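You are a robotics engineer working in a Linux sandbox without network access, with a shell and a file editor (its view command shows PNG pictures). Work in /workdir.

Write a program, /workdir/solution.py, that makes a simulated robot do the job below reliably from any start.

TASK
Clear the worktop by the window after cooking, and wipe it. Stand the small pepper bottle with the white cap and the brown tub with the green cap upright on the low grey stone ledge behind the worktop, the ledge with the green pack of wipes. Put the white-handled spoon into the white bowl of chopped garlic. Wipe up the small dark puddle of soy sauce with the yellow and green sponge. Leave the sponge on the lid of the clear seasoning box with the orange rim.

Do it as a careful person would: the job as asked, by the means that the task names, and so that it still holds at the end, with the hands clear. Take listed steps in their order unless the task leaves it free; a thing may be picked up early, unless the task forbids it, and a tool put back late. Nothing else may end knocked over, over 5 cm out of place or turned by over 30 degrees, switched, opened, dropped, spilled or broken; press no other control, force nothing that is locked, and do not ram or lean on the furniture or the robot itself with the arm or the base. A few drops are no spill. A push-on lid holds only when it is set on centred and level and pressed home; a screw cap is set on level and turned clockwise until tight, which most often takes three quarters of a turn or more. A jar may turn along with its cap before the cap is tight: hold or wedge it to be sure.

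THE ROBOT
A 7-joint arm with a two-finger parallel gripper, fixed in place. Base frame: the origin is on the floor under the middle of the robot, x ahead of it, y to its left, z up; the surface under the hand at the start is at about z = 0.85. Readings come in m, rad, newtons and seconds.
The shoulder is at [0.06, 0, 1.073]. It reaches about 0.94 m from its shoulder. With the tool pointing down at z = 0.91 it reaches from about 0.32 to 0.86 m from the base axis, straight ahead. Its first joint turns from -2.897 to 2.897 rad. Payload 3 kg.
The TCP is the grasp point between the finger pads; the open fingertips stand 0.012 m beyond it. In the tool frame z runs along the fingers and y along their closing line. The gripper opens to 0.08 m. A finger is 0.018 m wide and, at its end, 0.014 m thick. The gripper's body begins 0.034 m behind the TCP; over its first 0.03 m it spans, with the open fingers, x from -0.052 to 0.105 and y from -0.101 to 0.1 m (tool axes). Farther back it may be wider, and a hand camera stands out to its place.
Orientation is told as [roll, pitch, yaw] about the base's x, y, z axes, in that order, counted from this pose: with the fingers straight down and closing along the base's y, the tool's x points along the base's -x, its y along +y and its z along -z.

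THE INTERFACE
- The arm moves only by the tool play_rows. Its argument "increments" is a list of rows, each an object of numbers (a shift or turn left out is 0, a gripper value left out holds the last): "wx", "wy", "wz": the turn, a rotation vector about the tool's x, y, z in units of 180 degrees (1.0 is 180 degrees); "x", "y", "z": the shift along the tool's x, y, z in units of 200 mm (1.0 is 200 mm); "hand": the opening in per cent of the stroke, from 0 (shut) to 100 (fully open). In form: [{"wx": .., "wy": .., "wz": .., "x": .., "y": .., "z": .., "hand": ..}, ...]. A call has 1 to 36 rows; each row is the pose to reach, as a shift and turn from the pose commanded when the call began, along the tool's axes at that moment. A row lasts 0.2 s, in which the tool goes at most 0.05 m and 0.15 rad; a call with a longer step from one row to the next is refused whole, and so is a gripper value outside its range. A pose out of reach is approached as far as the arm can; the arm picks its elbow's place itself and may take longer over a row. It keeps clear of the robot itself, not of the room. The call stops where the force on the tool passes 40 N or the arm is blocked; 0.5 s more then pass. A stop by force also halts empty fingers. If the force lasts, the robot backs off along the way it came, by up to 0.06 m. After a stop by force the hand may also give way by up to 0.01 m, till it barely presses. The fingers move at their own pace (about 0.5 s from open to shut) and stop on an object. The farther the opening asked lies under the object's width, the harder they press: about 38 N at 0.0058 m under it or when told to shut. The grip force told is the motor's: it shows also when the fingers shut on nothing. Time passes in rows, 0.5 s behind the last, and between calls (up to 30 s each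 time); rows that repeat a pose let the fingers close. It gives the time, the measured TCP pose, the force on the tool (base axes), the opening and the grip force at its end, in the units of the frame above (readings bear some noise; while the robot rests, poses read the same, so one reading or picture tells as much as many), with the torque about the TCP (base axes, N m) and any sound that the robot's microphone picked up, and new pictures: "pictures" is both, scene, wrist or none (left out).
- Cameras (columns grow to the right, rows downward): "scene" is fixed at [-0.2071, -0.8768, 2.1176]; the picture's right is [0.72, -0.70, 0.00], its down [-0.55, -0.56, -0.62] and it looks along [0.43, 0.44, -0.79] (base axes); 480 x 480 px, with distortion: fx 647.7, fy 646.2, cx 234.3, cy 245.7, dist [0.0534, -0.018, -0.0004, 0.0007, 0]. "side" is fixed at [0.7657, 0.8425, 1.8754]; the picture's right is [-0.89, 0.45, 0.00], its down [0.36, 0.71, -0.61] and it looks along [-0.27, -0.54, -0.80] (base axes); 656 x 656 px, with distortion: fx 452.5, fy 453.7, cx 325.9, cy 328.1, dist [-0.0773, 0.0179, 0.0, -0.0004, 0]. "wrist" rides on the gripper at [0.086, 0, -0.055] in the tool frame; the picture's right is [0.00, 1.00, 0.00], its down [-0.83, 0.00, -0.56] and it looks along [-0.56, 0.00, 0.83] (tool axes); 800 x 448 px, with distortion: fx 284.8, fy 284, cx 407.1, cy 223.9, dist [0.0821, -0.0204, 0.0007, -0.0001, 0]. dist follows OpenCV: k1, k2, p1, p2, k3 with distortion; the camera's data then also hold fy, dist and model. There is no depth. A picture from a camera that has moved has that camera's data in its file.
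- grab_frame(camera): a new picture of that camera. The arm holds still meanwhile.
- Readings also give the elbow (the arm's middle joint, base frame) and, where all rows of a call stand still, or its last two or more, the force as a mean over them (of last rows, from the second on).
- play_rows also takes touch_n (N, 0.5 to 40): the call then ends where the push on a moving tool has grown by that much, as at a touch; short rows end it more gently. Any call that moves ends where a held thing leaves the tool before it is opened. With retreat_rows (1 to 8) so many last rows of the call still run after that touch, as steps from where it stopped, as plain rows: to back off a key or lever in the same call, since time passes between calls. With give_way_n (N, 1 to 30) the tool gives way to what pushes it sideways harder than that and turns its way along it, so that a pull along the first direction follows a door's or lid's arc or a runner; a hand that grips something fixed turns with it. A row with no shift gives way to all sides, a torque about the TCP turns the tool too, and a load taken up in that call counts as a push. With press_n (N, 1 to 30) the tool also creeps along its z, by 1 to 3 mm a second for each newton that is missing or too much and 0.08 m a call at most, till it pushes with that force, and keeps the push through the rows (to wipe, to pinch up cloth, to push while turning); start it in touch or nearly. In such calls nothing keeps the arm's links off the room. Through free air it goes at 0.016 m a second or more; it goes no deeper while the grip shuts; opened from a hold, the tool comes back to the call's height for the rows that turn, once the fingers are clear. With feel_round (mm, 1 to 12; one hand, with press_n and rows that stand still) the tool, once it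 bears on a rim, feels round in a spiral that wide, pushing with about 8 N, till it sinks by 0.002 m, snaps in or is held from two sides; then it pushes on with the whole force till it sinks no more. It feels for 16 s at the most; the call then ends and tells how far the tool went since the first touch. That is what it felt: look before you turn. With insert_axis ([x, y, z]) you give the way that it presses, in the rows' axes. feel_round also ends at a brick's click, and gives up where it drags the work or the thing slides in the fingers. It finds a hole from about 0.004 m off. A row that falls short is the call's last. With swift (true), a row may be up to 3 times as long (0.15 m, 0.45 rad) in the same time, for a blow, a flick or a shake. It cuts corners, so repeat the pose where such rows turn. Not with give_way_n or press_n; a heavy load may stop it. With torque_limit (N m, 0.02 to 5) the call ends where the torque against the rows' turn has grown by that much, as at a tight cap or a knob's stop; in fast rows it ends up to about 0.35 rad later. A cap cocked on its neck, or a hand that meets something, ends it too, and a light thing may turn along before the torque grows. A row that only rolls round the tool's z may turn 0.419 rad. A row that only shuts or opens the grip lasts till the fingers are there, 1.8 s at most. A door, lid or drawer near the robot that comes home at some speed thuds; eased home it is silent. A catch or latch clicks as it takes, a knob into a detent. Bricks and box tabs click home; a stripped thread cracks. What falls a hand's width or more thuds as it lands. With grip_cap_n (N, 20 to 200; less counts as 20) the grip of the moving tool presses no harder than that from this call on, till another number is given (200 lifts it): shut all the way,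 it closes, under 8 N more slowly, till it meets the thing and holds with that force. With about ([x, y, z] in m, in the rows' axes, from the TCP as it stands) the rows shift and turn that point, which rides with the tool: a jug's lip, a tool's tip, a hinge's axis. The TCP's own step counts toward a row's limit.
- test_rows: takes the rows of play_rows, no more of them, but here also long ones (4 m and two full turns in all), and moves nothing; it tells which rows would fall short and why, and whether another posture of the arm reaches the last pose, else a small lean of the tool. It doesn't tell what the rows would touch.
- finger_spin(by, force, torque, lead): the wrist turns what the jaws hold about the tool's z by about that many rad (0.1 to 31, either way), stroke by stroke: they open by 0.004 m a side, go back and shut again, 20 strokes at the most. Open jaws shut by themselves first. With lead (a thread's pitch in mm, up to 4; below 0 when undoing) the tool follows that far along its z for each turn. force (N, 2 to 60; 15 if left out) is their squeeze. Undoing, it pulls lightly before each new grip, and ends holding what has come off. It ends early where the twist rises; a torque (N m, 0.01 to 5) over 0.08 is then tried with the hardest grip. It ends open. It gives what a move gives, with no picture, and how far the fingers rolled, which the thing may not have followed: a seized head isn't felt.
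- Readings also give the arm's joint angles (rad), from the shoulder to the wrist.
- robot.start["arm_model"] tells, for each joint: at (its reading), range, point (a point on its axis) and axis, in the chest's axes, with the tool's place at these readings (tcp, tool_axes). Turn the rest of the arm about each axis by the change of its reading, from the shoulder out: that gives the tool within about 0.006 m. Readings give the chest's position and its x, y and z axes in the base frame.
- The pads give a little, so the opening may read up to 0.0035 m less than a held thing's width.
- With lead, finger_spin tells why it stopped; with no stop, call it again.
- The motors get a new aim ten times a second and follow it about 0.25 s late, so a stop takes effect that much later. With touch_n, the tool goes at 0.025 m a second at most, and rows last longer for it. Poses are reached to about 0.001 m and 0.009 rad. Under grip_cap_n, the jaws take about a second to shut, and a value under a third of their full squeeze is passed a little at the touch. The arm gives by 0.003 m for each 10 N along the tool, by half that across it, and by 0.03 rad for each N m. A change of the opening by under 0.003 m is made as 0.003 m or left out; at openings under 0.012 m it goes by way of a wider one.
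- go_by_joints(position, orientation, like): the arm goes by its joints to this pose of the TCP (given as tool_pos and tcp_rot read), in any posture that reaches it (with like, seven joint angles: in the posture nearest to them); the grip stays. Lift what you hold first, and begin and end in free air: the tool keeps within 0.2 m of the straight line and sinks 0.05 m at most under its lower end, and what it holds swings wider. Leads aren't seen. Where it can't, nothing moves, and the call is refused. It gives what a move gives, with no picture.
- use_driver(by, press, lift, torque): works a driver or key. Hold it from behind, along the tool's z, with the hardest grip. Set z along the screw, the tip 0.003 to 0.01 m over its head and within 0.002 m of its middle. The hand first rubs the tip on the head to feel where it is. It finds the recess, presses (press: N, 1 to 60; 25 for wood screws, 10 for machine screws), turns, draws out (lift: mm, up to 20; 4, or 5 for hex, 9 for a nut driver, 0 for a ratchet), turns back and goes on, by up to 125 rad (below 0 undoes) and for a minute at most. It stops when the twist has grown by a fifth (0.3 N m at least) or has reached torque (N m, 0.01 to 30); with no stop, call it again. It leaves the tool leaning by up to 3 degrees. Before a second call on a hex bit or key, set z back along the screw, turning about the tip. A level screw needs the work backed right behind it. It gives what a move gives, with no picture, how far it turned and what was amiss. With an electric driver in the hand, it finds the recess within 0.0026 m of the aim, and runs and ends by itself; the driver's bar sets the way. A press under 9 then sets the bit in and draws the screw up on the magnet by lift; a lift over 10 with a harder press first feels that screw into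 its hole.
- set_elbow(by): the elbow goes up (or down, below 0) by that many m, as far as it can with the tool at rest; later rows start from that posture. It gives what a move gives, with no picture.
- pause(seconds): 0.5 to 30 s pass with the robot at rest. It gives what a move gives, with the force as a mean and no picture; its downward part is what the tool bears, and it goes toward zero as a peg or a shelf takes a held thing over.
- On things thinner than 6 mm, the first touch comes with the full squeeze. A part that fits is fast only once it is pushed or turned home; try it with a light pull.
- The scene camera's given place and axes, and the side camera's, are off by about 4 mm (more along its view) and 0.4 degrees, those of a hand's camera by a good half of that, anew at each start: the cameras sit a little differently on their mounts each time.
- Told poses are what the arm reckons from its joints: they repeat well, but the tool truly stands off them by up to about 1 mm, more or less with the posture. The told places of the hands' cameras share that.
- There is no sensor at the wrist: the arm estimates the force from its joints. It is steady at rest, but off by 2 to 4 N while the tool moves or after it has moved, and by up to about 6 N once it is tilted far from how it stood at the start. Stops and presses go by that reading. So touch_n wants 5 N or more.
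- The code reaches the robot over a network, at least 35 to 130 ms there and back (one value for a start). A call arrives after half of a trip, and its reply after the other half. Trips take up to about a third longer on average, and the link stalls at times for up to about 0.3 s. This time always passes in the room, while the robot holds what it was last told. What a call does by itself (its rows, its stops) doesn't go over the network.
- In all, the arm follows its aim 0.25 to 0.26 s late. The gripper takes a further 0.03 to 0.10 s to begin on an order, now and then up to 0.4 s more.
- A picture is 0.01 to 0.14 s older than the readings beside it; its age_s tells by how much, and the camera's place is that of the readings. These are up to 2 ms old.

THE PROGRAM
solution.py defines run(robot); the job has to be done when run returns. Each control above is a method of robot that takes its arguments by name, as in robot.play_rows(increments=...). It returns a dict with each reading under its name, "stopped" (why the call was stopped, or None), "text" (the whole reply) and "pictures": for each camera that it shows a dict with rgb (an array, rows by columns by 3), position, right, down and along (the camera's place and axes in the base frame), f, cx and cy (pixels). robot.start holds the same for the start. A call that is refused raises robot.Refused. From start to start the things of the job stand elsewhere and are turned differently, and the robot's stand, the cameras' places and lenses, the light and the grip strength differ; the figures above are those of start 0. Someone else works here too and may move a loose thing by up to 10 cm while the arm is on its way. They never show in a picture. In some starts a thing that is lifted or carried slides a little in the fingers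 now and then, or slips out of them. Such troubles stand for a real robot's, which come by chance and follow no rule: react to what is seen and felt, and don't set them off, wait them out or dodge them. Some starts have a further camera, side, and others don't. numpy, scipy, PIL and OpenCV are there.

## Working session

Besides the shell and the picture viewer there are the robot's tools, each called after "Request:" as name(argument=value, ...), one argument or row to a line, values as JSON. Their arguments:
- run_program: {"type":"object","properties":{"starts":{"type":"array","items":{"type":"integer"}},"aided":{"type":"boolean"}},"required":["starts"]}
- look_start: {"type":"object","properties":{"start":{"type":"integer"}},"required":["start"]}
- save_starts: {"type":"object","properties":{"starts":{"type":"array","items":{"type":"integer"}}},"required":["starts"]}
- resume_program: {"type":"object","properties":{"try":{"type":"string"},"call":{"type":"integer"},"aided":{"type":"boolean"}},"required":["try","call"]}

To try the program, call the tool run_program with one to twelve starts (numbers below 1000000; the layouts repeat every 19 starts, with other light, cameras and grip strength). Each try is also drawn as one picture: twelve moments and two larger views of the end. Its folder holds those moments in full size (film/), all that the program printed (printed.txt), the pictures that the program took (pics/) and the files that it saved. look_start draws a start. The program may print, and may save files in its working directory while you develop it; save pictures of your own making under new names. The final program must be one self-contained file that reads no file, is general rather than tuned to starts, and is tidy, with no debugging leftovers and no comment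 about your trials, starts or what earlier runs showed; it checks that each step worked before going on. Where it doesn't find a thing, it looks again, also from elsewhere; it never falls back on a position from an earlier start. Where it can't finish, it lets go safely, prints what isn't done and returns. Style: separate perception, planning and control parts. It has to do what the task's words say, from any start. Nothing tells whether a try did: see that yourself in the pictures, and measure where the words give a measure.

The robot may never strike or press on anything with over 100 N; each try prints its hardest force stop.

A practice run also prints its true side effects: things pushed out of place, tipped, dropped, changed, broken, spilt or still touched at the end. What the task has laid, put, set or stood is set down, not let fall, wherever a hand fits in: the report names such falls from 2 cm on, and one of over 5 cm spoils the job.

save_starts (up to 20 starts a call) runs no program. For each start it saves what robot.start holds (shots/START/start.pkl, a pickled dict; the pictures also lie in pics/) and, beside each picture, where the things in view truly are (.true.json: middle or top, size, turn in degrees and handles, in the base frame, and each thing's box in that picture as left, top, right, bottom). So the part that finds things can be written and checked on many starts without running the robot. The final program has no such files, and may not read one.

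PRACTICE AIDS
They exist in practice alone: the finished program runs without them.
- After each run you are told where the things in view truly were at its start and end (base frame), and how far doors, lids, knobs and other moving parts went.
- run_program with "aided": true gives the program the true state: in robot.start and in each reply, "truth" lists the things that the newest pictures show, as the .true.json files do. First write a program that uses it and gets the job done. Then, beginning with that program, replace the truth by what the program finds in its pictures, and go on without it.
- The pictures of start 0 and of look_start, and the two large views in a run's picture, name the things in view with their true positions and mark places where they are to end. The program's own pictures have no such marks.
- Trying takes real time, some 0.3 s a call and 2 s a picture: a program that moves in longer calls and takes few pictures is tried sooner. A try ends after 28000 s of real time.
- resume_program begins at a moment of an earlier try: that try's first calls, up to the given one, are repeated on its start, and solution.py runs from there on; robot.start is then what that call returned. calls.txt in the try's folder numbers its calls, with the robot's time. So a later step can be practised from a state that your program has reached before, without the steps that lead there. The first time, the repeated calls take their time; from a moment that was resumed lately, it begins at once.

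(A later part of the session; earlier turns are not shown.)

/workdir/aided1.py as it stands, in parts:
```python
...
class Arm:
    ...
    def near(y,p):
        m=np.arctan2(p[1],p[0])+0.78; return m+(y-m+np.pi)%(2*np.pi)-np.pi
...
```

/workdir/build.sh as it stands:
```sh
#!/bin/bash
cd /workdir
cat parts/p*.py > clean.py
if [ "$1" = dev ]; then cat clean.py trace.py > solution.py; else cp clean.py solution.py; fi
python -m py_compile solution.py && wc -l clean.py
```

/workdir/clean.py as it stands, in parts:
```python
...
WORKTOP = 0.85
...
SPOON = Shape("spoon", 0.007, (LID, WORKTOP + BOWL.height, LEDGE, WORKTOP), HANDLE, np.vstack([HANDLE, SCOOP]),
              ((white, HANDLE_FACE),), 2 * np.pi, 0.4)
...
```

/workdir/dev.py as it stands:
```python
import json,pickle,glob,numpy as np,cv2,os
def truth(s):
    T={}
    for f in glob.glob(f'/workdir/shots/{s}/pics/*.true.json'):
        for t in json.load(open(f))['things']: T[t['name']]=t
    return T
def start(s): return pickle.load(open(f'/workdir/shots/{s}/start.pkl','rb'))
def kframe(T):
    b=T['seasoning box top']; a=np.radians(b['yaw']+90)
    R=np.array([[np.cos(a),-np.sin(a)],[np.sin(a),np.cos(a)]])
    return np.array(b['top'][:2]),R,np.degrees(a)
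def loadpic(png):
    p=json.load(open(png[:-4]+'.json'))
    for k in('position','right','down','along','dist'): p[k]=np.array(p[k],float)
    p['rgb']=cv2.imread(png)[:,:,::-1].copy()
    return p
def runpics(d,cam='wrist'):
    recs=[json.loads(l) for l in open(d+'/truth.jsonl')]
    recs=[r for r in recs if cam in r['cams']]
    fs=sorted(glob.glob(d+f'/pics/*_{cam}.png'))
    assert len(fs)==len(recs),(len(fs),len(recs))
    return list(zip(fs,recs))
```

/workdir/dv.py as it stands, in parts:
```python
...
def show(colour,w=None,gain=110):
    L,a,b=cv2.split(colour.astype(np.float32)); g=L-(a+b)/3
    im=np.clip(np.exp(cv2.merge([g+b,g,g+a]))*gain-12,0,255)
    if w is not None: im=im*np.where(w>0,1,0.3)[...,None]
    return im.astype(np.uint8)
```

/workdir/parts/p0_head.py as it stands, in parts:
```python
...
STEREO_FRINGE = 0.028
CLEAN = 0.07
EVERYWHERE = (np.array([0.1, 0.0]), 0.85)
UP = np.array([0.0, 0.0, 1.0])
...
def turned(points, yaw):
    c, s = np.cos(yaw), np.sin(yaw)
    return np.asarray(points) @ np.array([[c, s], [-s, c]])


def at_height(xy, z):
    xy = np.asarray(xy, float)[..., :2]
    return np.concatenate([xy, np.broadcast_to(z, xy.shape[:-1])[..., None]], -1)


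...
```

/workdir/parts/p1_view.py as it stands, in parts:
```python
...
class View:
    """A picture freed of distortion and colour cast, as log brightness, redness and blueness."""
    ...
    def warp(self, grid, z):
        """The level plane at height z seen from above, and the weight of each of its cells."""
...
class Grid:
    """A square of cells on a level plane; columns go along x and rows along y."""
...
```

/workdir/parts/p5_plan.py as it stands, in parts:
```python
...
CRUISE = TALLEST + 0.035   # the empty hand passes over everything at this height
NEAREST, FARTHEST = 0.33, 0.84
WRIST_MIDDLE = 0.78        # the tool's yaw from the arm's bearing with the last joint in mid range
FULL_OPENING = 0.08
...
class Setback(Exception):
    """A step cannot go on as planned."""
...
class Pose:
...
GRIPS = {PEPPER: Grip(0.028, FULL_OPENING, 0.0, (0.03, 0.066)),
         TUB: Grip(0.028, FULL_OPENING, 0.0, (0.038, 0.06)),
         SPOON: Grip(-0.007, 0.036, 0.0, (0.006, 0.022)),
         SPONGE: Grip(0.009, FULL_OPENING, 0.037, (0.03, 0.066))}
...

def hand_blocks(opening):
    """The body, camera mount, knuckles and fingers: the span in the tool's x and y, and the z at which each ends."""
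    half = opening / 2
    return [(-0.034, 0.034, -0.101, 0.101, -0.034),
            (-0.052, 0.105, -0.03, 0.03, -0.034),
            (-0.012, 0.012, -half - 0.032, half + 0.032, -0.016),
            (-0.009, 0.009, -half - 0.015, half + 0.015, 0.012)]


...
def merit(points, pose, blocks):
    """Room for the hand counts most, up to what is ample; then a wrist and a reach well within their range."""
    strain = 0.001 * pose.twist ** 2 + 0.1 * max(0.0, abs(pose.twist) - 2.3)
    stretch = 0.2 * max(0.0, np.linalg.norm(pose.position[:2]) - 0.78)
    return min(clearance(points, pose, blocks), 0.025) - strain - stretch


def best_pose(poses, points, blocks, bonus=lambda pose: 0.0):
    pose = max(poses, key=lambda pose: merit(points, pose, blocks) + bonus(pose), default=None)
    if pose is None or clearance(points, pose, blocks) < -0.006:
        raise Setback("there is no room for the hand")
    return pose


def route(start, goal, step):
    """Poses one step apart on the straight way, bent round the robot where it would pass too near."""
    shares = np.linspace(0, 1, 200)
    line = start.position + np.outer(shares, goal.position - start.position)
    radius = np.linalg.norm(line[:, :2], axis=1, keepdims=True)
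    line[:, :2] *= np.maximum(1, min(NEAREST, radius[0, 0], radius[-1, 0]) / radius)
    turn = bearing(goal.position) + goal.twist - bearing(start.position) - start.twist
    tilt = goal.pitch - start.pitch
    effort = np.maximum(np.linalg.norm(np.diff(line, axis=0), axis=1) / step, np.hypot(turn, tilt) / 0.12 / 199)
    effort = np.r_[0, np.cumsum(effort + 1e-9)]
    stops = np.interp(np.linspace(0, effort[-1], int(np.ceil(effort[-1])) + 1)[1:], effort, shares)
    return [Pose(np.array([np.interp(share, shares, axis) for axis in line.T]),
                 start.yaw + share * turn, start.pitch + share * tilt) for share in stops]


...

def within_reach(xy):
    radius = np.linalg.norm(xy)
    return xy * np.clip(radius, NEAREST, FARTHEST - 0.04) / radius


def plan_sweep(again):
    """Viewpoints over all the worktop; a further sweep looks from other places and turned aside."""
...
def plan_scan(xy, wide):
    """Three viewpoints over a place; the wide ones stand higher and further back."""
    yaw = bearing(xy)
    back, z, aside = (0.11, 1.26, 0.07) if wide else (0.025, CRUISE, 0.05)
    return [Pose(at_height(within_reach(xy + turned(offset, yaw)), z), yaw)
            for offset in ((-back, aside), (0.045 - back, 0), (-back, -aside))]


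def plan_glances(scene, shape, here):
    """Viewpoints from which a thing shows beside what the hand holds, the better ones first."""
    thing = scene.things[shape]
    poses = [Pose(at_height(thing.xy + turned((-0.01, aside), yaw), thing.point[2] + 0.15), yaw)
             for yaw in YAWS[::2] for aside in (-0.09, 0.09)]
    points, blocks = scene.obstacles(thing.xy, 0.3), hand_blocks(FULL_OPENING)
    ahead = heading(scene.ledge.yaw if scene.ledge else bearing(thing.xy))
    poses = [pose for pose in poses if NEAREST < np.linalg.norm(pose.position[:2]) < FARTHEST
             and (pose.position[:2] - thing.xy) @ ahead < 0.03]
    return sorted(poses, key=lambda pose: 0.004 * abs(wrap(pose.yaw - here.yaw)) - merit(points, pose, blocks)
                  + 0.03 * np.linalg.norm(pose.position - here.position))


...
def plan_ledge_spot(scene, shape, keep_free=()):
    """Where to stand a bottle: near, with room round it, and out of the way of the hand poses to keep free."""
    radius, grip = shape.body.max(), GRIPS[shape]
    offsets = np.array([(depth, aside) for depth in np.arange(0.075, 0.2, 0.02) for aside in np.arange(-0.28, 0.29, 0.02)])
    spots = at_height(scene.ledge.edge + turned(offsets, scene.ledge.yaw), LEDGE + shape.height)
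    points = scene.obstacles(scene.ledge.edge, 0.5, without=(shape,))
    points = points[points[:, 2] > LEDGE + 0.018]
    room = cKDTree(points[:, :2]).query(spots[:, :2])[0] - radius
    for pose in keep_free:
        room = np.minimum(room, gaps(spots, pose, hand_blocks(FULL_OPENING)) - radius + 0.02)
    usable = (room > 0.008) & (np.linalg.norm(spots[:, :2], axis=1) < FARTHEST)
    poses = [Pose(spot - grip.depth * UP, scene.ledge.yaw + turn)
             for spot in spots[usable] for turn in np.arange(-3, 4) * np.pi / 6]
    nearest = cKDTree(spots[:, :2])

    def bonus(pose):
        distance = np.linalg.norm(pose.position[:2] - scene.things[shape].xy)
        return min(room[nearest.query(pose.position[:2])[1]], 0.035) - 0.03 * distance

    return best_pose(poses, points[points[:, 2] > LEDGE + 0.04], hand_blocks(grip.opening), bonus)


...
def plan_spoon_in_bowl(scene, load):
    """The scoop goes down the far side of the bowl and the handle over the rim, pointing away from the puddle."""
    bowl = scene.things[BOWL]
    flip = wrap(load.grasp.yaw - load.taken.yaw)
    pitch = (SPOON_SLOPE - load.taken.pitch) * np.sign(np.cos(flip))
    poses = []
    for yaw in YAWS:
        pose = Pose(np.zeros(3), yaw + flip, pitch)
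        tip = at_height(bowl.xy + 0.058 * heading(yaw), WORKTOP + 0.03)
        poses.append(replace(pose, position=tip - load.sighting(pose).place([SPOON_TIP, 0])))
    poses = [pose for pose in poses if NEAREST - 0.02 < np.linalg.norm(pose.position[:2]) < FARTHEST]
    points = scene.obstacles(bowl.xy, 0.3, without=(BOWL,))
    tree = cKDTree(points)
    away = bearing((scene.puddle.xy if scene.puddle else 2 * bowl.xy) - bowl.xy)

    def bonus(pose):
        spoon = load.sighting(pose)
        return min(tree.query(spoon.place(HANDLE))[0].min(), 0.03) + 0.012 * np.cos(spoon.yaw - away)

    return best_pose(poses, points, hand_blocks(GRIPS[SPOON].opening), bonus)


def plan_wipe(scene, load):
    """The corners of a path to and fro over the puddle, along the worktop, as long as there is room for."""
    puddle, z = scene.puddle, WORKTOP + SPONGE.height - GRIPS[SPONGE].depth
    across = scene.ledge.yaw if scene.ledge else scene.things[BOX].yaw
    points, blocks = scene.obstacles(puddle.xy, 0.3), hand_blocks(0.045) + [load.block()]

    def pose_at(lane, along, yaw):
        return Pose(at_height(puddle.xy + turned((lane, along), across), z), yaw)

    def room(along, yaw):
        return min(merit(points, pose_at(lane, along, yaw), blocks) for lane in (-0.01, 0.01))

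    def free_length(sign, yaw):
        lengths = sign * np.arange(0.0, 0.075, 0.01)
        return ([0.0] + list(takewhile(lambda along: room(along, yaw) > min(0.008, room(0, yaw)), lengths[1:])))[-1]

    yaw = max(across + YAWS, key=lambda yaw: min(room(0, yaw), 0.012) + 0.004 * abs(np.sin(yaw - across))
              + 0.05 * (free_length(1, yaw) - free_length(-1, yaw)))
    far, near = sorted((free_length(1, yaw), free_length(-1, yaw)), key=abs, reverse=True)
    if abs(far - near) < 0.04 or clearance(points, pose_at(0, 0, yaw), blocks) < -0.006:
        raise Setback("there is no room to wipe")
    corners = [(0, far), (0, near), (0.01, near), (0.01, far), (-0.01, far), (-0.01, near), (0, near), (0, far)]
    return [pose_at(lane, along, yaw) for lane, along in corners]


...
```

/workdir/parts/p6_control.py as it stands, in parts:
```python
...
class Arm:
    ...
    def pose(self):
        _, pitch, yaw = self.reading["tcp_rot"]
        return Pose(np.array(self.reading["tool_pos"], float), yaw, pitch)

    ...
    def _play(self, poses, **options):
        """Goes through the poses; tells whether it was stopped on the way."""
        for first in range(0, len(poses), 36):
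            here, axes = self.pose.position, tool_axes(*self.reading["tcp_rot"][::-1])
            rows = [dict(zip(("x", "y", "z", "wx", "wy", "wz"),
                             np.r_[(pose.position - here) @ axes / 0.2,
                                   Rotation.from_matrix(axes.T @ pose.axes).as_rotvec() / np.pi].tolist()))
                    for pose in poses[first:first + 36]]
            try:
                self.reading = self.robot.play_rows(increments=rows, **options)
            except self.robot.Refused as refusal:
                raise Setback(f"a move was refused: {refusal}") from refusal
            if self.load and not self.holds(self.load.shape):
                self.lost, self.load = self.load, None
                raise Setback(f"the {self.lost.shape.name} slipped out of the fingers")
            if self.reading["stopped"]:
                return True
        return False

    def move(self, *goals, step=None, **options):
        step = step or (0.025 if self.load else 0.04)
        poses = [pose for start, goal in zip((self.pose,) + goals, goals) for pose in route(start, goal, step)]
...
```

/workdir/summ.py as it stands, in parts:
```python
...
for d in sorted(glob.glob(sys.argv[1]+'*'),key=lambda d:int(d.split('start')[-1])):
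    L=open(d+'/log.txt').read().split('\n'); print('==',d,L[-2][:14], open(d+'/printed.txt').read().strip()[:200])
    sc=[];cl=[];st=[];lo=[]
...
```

```bash
cd /workdir && grep -A14 "t 19[0-9]\|t 20[0-9]" runs/010_start2/log.txt | sed -n 1,40p | cut -c7-180; python - <<'EOF'
from dv import *
import re
ims=[]
for d in sorted(glob.glob('runs/010_*')):
    L=open(d+'/log.txt').read(); ts=[(float(m[1]),np.array(m[2].split(),float),m[3]) for m in re.finditer(r't ?(\S+) stain_left Puddle\[(.*?)\].*-> (\S+)',L)]
    fs=sorted(glob.glob(d+'/pics/*_wrist.png'))[1:]; recs=[json.loads(l) for l in open(d+'/truth.jsonl')]
    for t,xy,val in ts:
        i=int(np.argmin([abs(r['t']-t) for r in recs])); v=View(loadpic(fs[i])); c,w=v.warp(Grid(xy,0.1,0.0008),WORKTOP)
        im=show(c,gain=150); cv2.putText(im,d[-7:]+' '+val,(4,16),0,0.55,(0,0,255),1); ims.append(im)
while len(ims)%5: ims.append(ims[0]*0)
cv2.imwrite('v/a.png',np.vstack([np.hstack(ims[i:i+5]) for i in range(0,len(ims),5)]))
EOF
```

```text
t 191.8 lower  P(0.299 -0.514 0.873 y308 p0 tw-0.6) -> False P(0.299 -0.514 0.873 y-52 p0 tw-0.6) w0.0799 g0.0 F [1.6 0.8 1.7] elb1.22
t 194.0 grip  0.037 -> None P(0.299 -0.514 0.874 y-52 p0 tw-0.6) w0.0383 g7.3 F [1.1 0.3 3.4] elb1.22
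t 194.0 plan_wipe   -> [P(0.313 -0.421 0.873 y77 p0 tw1.5) P(0.310 -0.301 0.873 y77 p0 tw1.3) P(0.320 -0.301 0.873 y77 p0 tw1.3) P(0.323 -0.421 0.873 y77 p0 tw1.5)]
t 194.0 plan_carrying_height   P(0.299 -0.514 0.874 y-52 p0 tw-0.6) P(0.313 -0.421 0.908 y77 p0 tw1.5) -> 0.908
t 202.1 lower  P(0.313 -0.421 0.861 y77 p0 tw1.5) -> True P(0.314 -0.421 0.873 y77 p0 tw1.5) w0.0375 g8.0 F [-0.2 -0.3  2.8] elb1.18
t 215.2 plan_carrying_height   P(0.314 -0.419 0.869 y77 p-0 tw1.5) P(0.319 -0.317 1.030 y77 p0 tw1.3) -> 1.030
t 216.4   STOP stopped in row 4: the held thing left the tool; the commanded pose is now the measured one P(0.313 -0.420 0.954 y77 p0 tw1.5)
t 216.4 plan_carrying_height   P(0.313 -0.420 0.954 y77 p0 tw1.5) P(0.299 -0.514 0.913 y308 p0 tw-0.6) -> 0.954
t 224.7 lower  P(0.299 -0.514 0.868 y308 p0 tw-0.6) -> True P(0.299 -0.514 0.872 y-51 p0 tw-0.6) w0.0378 g8.2 F [0.6 0.6 2.8] elb1.27
t 225.9 grip  0.080 -> None P(0.299 -0.514 0.871 y-52 p0 tw-0.6) w0.0799 g0.2 F [ 1.3 -0.4  0. ] elb1.27
t 229.6 grip  0.080 -> None P(0.298 -0.514 0.988 y-52 p0 tw-0.6) w0.0799 g0.1 F [ 1.5  0.1 -0.9] elb1.31
t 232.0 let_go  -> None P(0.298 -0.514 1.165 y-51 p0 tw-0.6) w0.0799 g0.0 F [1.5 0.3 0.5] elb1.35
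t 243.6 find sponge [ 0.299 -0.514] 0.170 -> S(0.300 -0.515 0.882 y128 p0 s0.91)
t 243.6    clearance 0.041
t 243.6 plan_grasp  sponge -> P(0.300 -0.515 0.873 y308 p0 tw-0.6)
t 248.8 find_again sponge S(0.300 -0.515 0.882 y128 p0 s0.91) -> S(0.300 -0.514 0.882 y128 p0 s0.81)
t 248.8    clearance 0.041
t 248.8 plan_grasp  sponge -0.897 -> P(0.300 -0.514 0.873 y308 p0 tw-0.6)
t 250.2 grip  0.080 -> None P(0.300 -0.514 0.967 y-51 p0 tw-0.6) w0.0799 g0.0 F [1.9 0.  1.4] elb1.32
```

View /workdir/v/a.png

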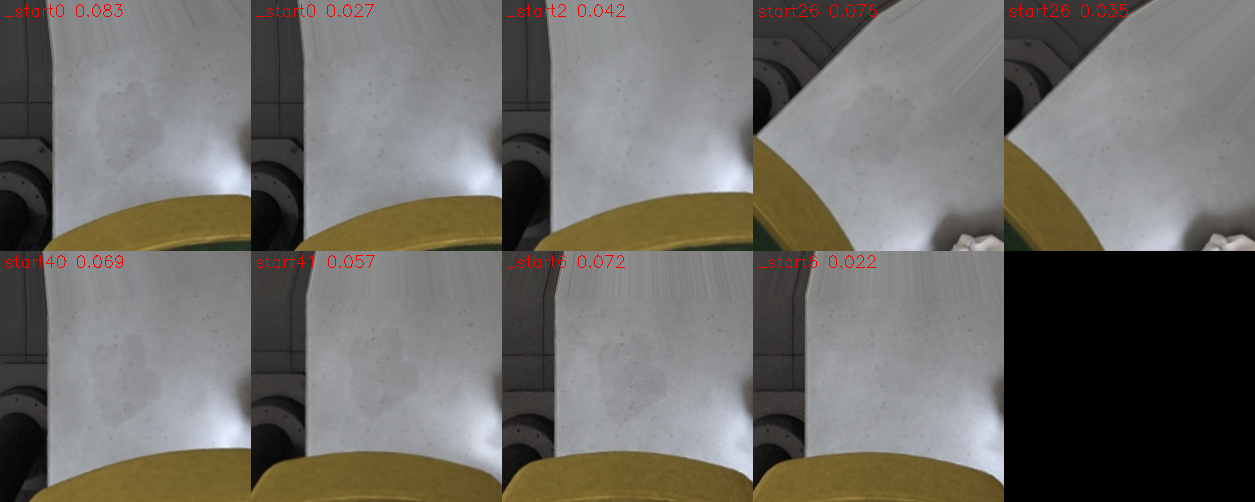

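```bash
cd /workdir && python - <<'EOF'
p='parts/p5_plan.py'; s=open(p).read()
s=s.replace('''NEAREST, FARTHEST = 0.33, 0.84
''','''NEAREST = 0.33             # to the robot's own axis
SHOULDER = np.array([0.06, 0.0, 1.073])
''')
s=s.replace('''def hand_blocks(opening):''','''def spare_reach(positions):
    """How much further out from the shoulder the tool could go at these positions, pointing down."""
    offsets = np.asarray(positions) - SHOULDER
    wrist_height = offsets[..., 2] + 0.21
    return np.sqrt(np.maximum(0.712 ** 2 - wrist_height ** 2, 0)) + 0.088 - np.linalg.norm(offsets[..., :2], axis=-1)


def within_reach(positions, nearest=NEAREST):
    """The positions, moved level to where the arm can get."""
    outward = at_height(positions - SHOULDER, 0.0)
    outward /= np.linalg.norm(outward, axis=-1, keepdims=True)
    positions = positions + outward * np.minimum(spare_reach(positions), 0)[..., None]
    spread = np.maximum(1, nearest / np.linalg.norm(positions[..., :2], axis=-1, keepdims=True))
    return at_height(positions * spread, positions[..., 2])


def is_reachable(pose):
    return np.linalg.norm(pose.position[:2]) > NEAREST - 0.02 and spare_reach(pose.position) > 0


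def hand_blocks(opening):''')
s=s.replace('''    stretch = 0.2 * max(0.0, np.linalg.norm(pose.position[:2]) - 0.78)
''','''    stretch = 0.2 * max(0.0, 0.06 - spare_reach(pose.position))
''')
s=s.replace('''    """Poses one step apart on the straight way, bent round the robot where it would pass too near."""
    shares = np.linspace(0, 1, 200)
    line = start.position + np.outer(shares, goal.position - start.position)
    radius = np.linalg.norm(line[:, :2], axis=1, keepdims=True)
    line[:, :2] *= np.maximum(1, min(NEAREST, radius[0, 0], radius[-1, 0]) / radius)
''','''    """Poses one step apart on the straight way, bent where it would pass too near the robot or too far from it."""
    shares = np.linspace(0, 1, 200)
    line = start.position + np.outer(shares, goal.position - start.position)
    line[1:] = within_reach(line[1:], min(NEAREST, *np.linalg.norm(line[[0, -1], :2], axis=1)))
''')
s=s.replace('''def within_reach(xy):
    radius = np.linalg.norm(xy)
    return xy * np.clip(radius, NEAREST, FARTHEST - 0.04) / radius


''','')
s=s.replace("Pose(at_height(within_reach(xy + turned(offset, yaw)), z), yaw)","Pose(within_reach(at_height(xy + turned(offset, yaw), z)), yaw)")
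s=s.replace('''    poses = [pose for pose in poses if NEAREST < np.linalg.norm(pose.position[:2]) < FARTHEST
             and (pose.position[:2] - thing.xy) @ ahead < 0.03]
''','''    poses = [pose for pose in poses if is_reachable(pose) and abs((pose.position[:2] - thing.xy) @ ahead) < 0.045]
''')
s=s.replace("(np.linalg.norm(spots[:, :2], axis=1) < FARTHEST)","(spare_reach(spots + 0.07 * UP) > 0)")
s=s.replace('''    poses = [pose for pose in poses if NEAREST - 0.02 < np.linalg.norm(pose.position[:2]) < FARTHEST]
''','')
s=s.replace("    return best_pose(poses, points, hand_blocks(GRIPS[SPOON].opening), bonus)","    return best_pose(filter(is_reachable, poses), points, hand_blocks(GRIPS[SPOON].opening), bonus)")
s=s.replace('''    corners = [(0, far), (0, near), (0.01, near), (0.01, far), (-0.01, far), (-0.01, near), (0, near), (0, far)]
''','''    corners = [(0, far)] + 2 * [(0, near), (0.01, near), (0.01, far), (-0.01, far), (-0.01, near), (0, near), (0, far)]
''')
open(p,'w').write(s)
p='parts/p0_head.py'; s=open(p).read()
s=s.replace("CLEAN = 0.07","CLEAN = 0.055")
open(p,'w').write(s)
p='parts/p6_control.py'; s=open(p).read()
s=s.replace('''            if self.reading["stopped"]:
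                return True
        return False
''','''            if self.reading["stopped"]:
                return True
            if np.linalg.norm(self.pose.position - poses[:first + 36][-1].position) > 0.03:
                raise Setback("the arm fell short")
        return False
''')
open(p,'w').write(s)
EOF
grep -n FARTHEST parts/*; ./build.sh dev; python t13.py | tail -10
```

```text
1162 clean.py
start26 
  pepper(0.07 -0.11 0.931 y60 tw0.4 c5) (0.29 -0.10 0.966 y32 tw-0.2 c31) h1.10 
  tub(-0.02 0.19 0.915 y30 tw-0.8 c27) (0.20 0.28 0.950 y62 tw-0.2 c32) h1.04 
  spoon(-0.02 0.04 0.946 y-54 tw-2.0 c48)  gl(-0.06 -0.11 1.068 y-15 tw-0.9 c48) (-0.11 -0.13 0.939 y-60 tw-1.6 c45) h1.02 True 
  sponge(-0.04 -0.67 0.873 y-12 tw0.0 c26) (-0.07 -0.39 0.873 y92 tw1.6 c15) (-0.07 -0.53 0.873 y92 tw1.7 c15) h0.93 (0.00 -0.00 0.955 y90 tw0.7 c42) 1s
start29 
  pepper(0.02 -0.12 0.931 y75 tw0.2 c12) (0.29 -0.10 0.966 y32 tw-0.5 c29) h1.11 
  tub(-0.07 0.21 0.915 y105 tw0.0 c36) (0.20 0.28 0.950 y92 tw0.0 c27) h1.01 
  spoon(-0.02 0.00 0.946 y152 tw1.2 c52)  gl(0.04 -0.17 1.068 y-180 tw2.1 c52) (-0.01 -0.19 0.930 y-60 tw-2.0 c50) h1.07 True 
  sponge(-0.07 -0.71 0.873 y-8 tw0.1 c67) (-0.08 -0.39 0.873 y92 tw1.3 c11) (-0.07 -0.53 0.873 y92 tw1.6 c11) h0.91 (-0.00 -0.00 0.955 y90 tw0.1 c40) 1s
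```

```bash
cd /workdir && python - <<'EOF'
p='parts/p5_plan.py'; s=open(p).read()
s=s.replace("    line[1:] = within_reach(line[1:], min(","    line = within_reach(line, min(")
open(p,'w').write(s)
EOF
./build.sh dev
```

```text
1162 clean.py
```

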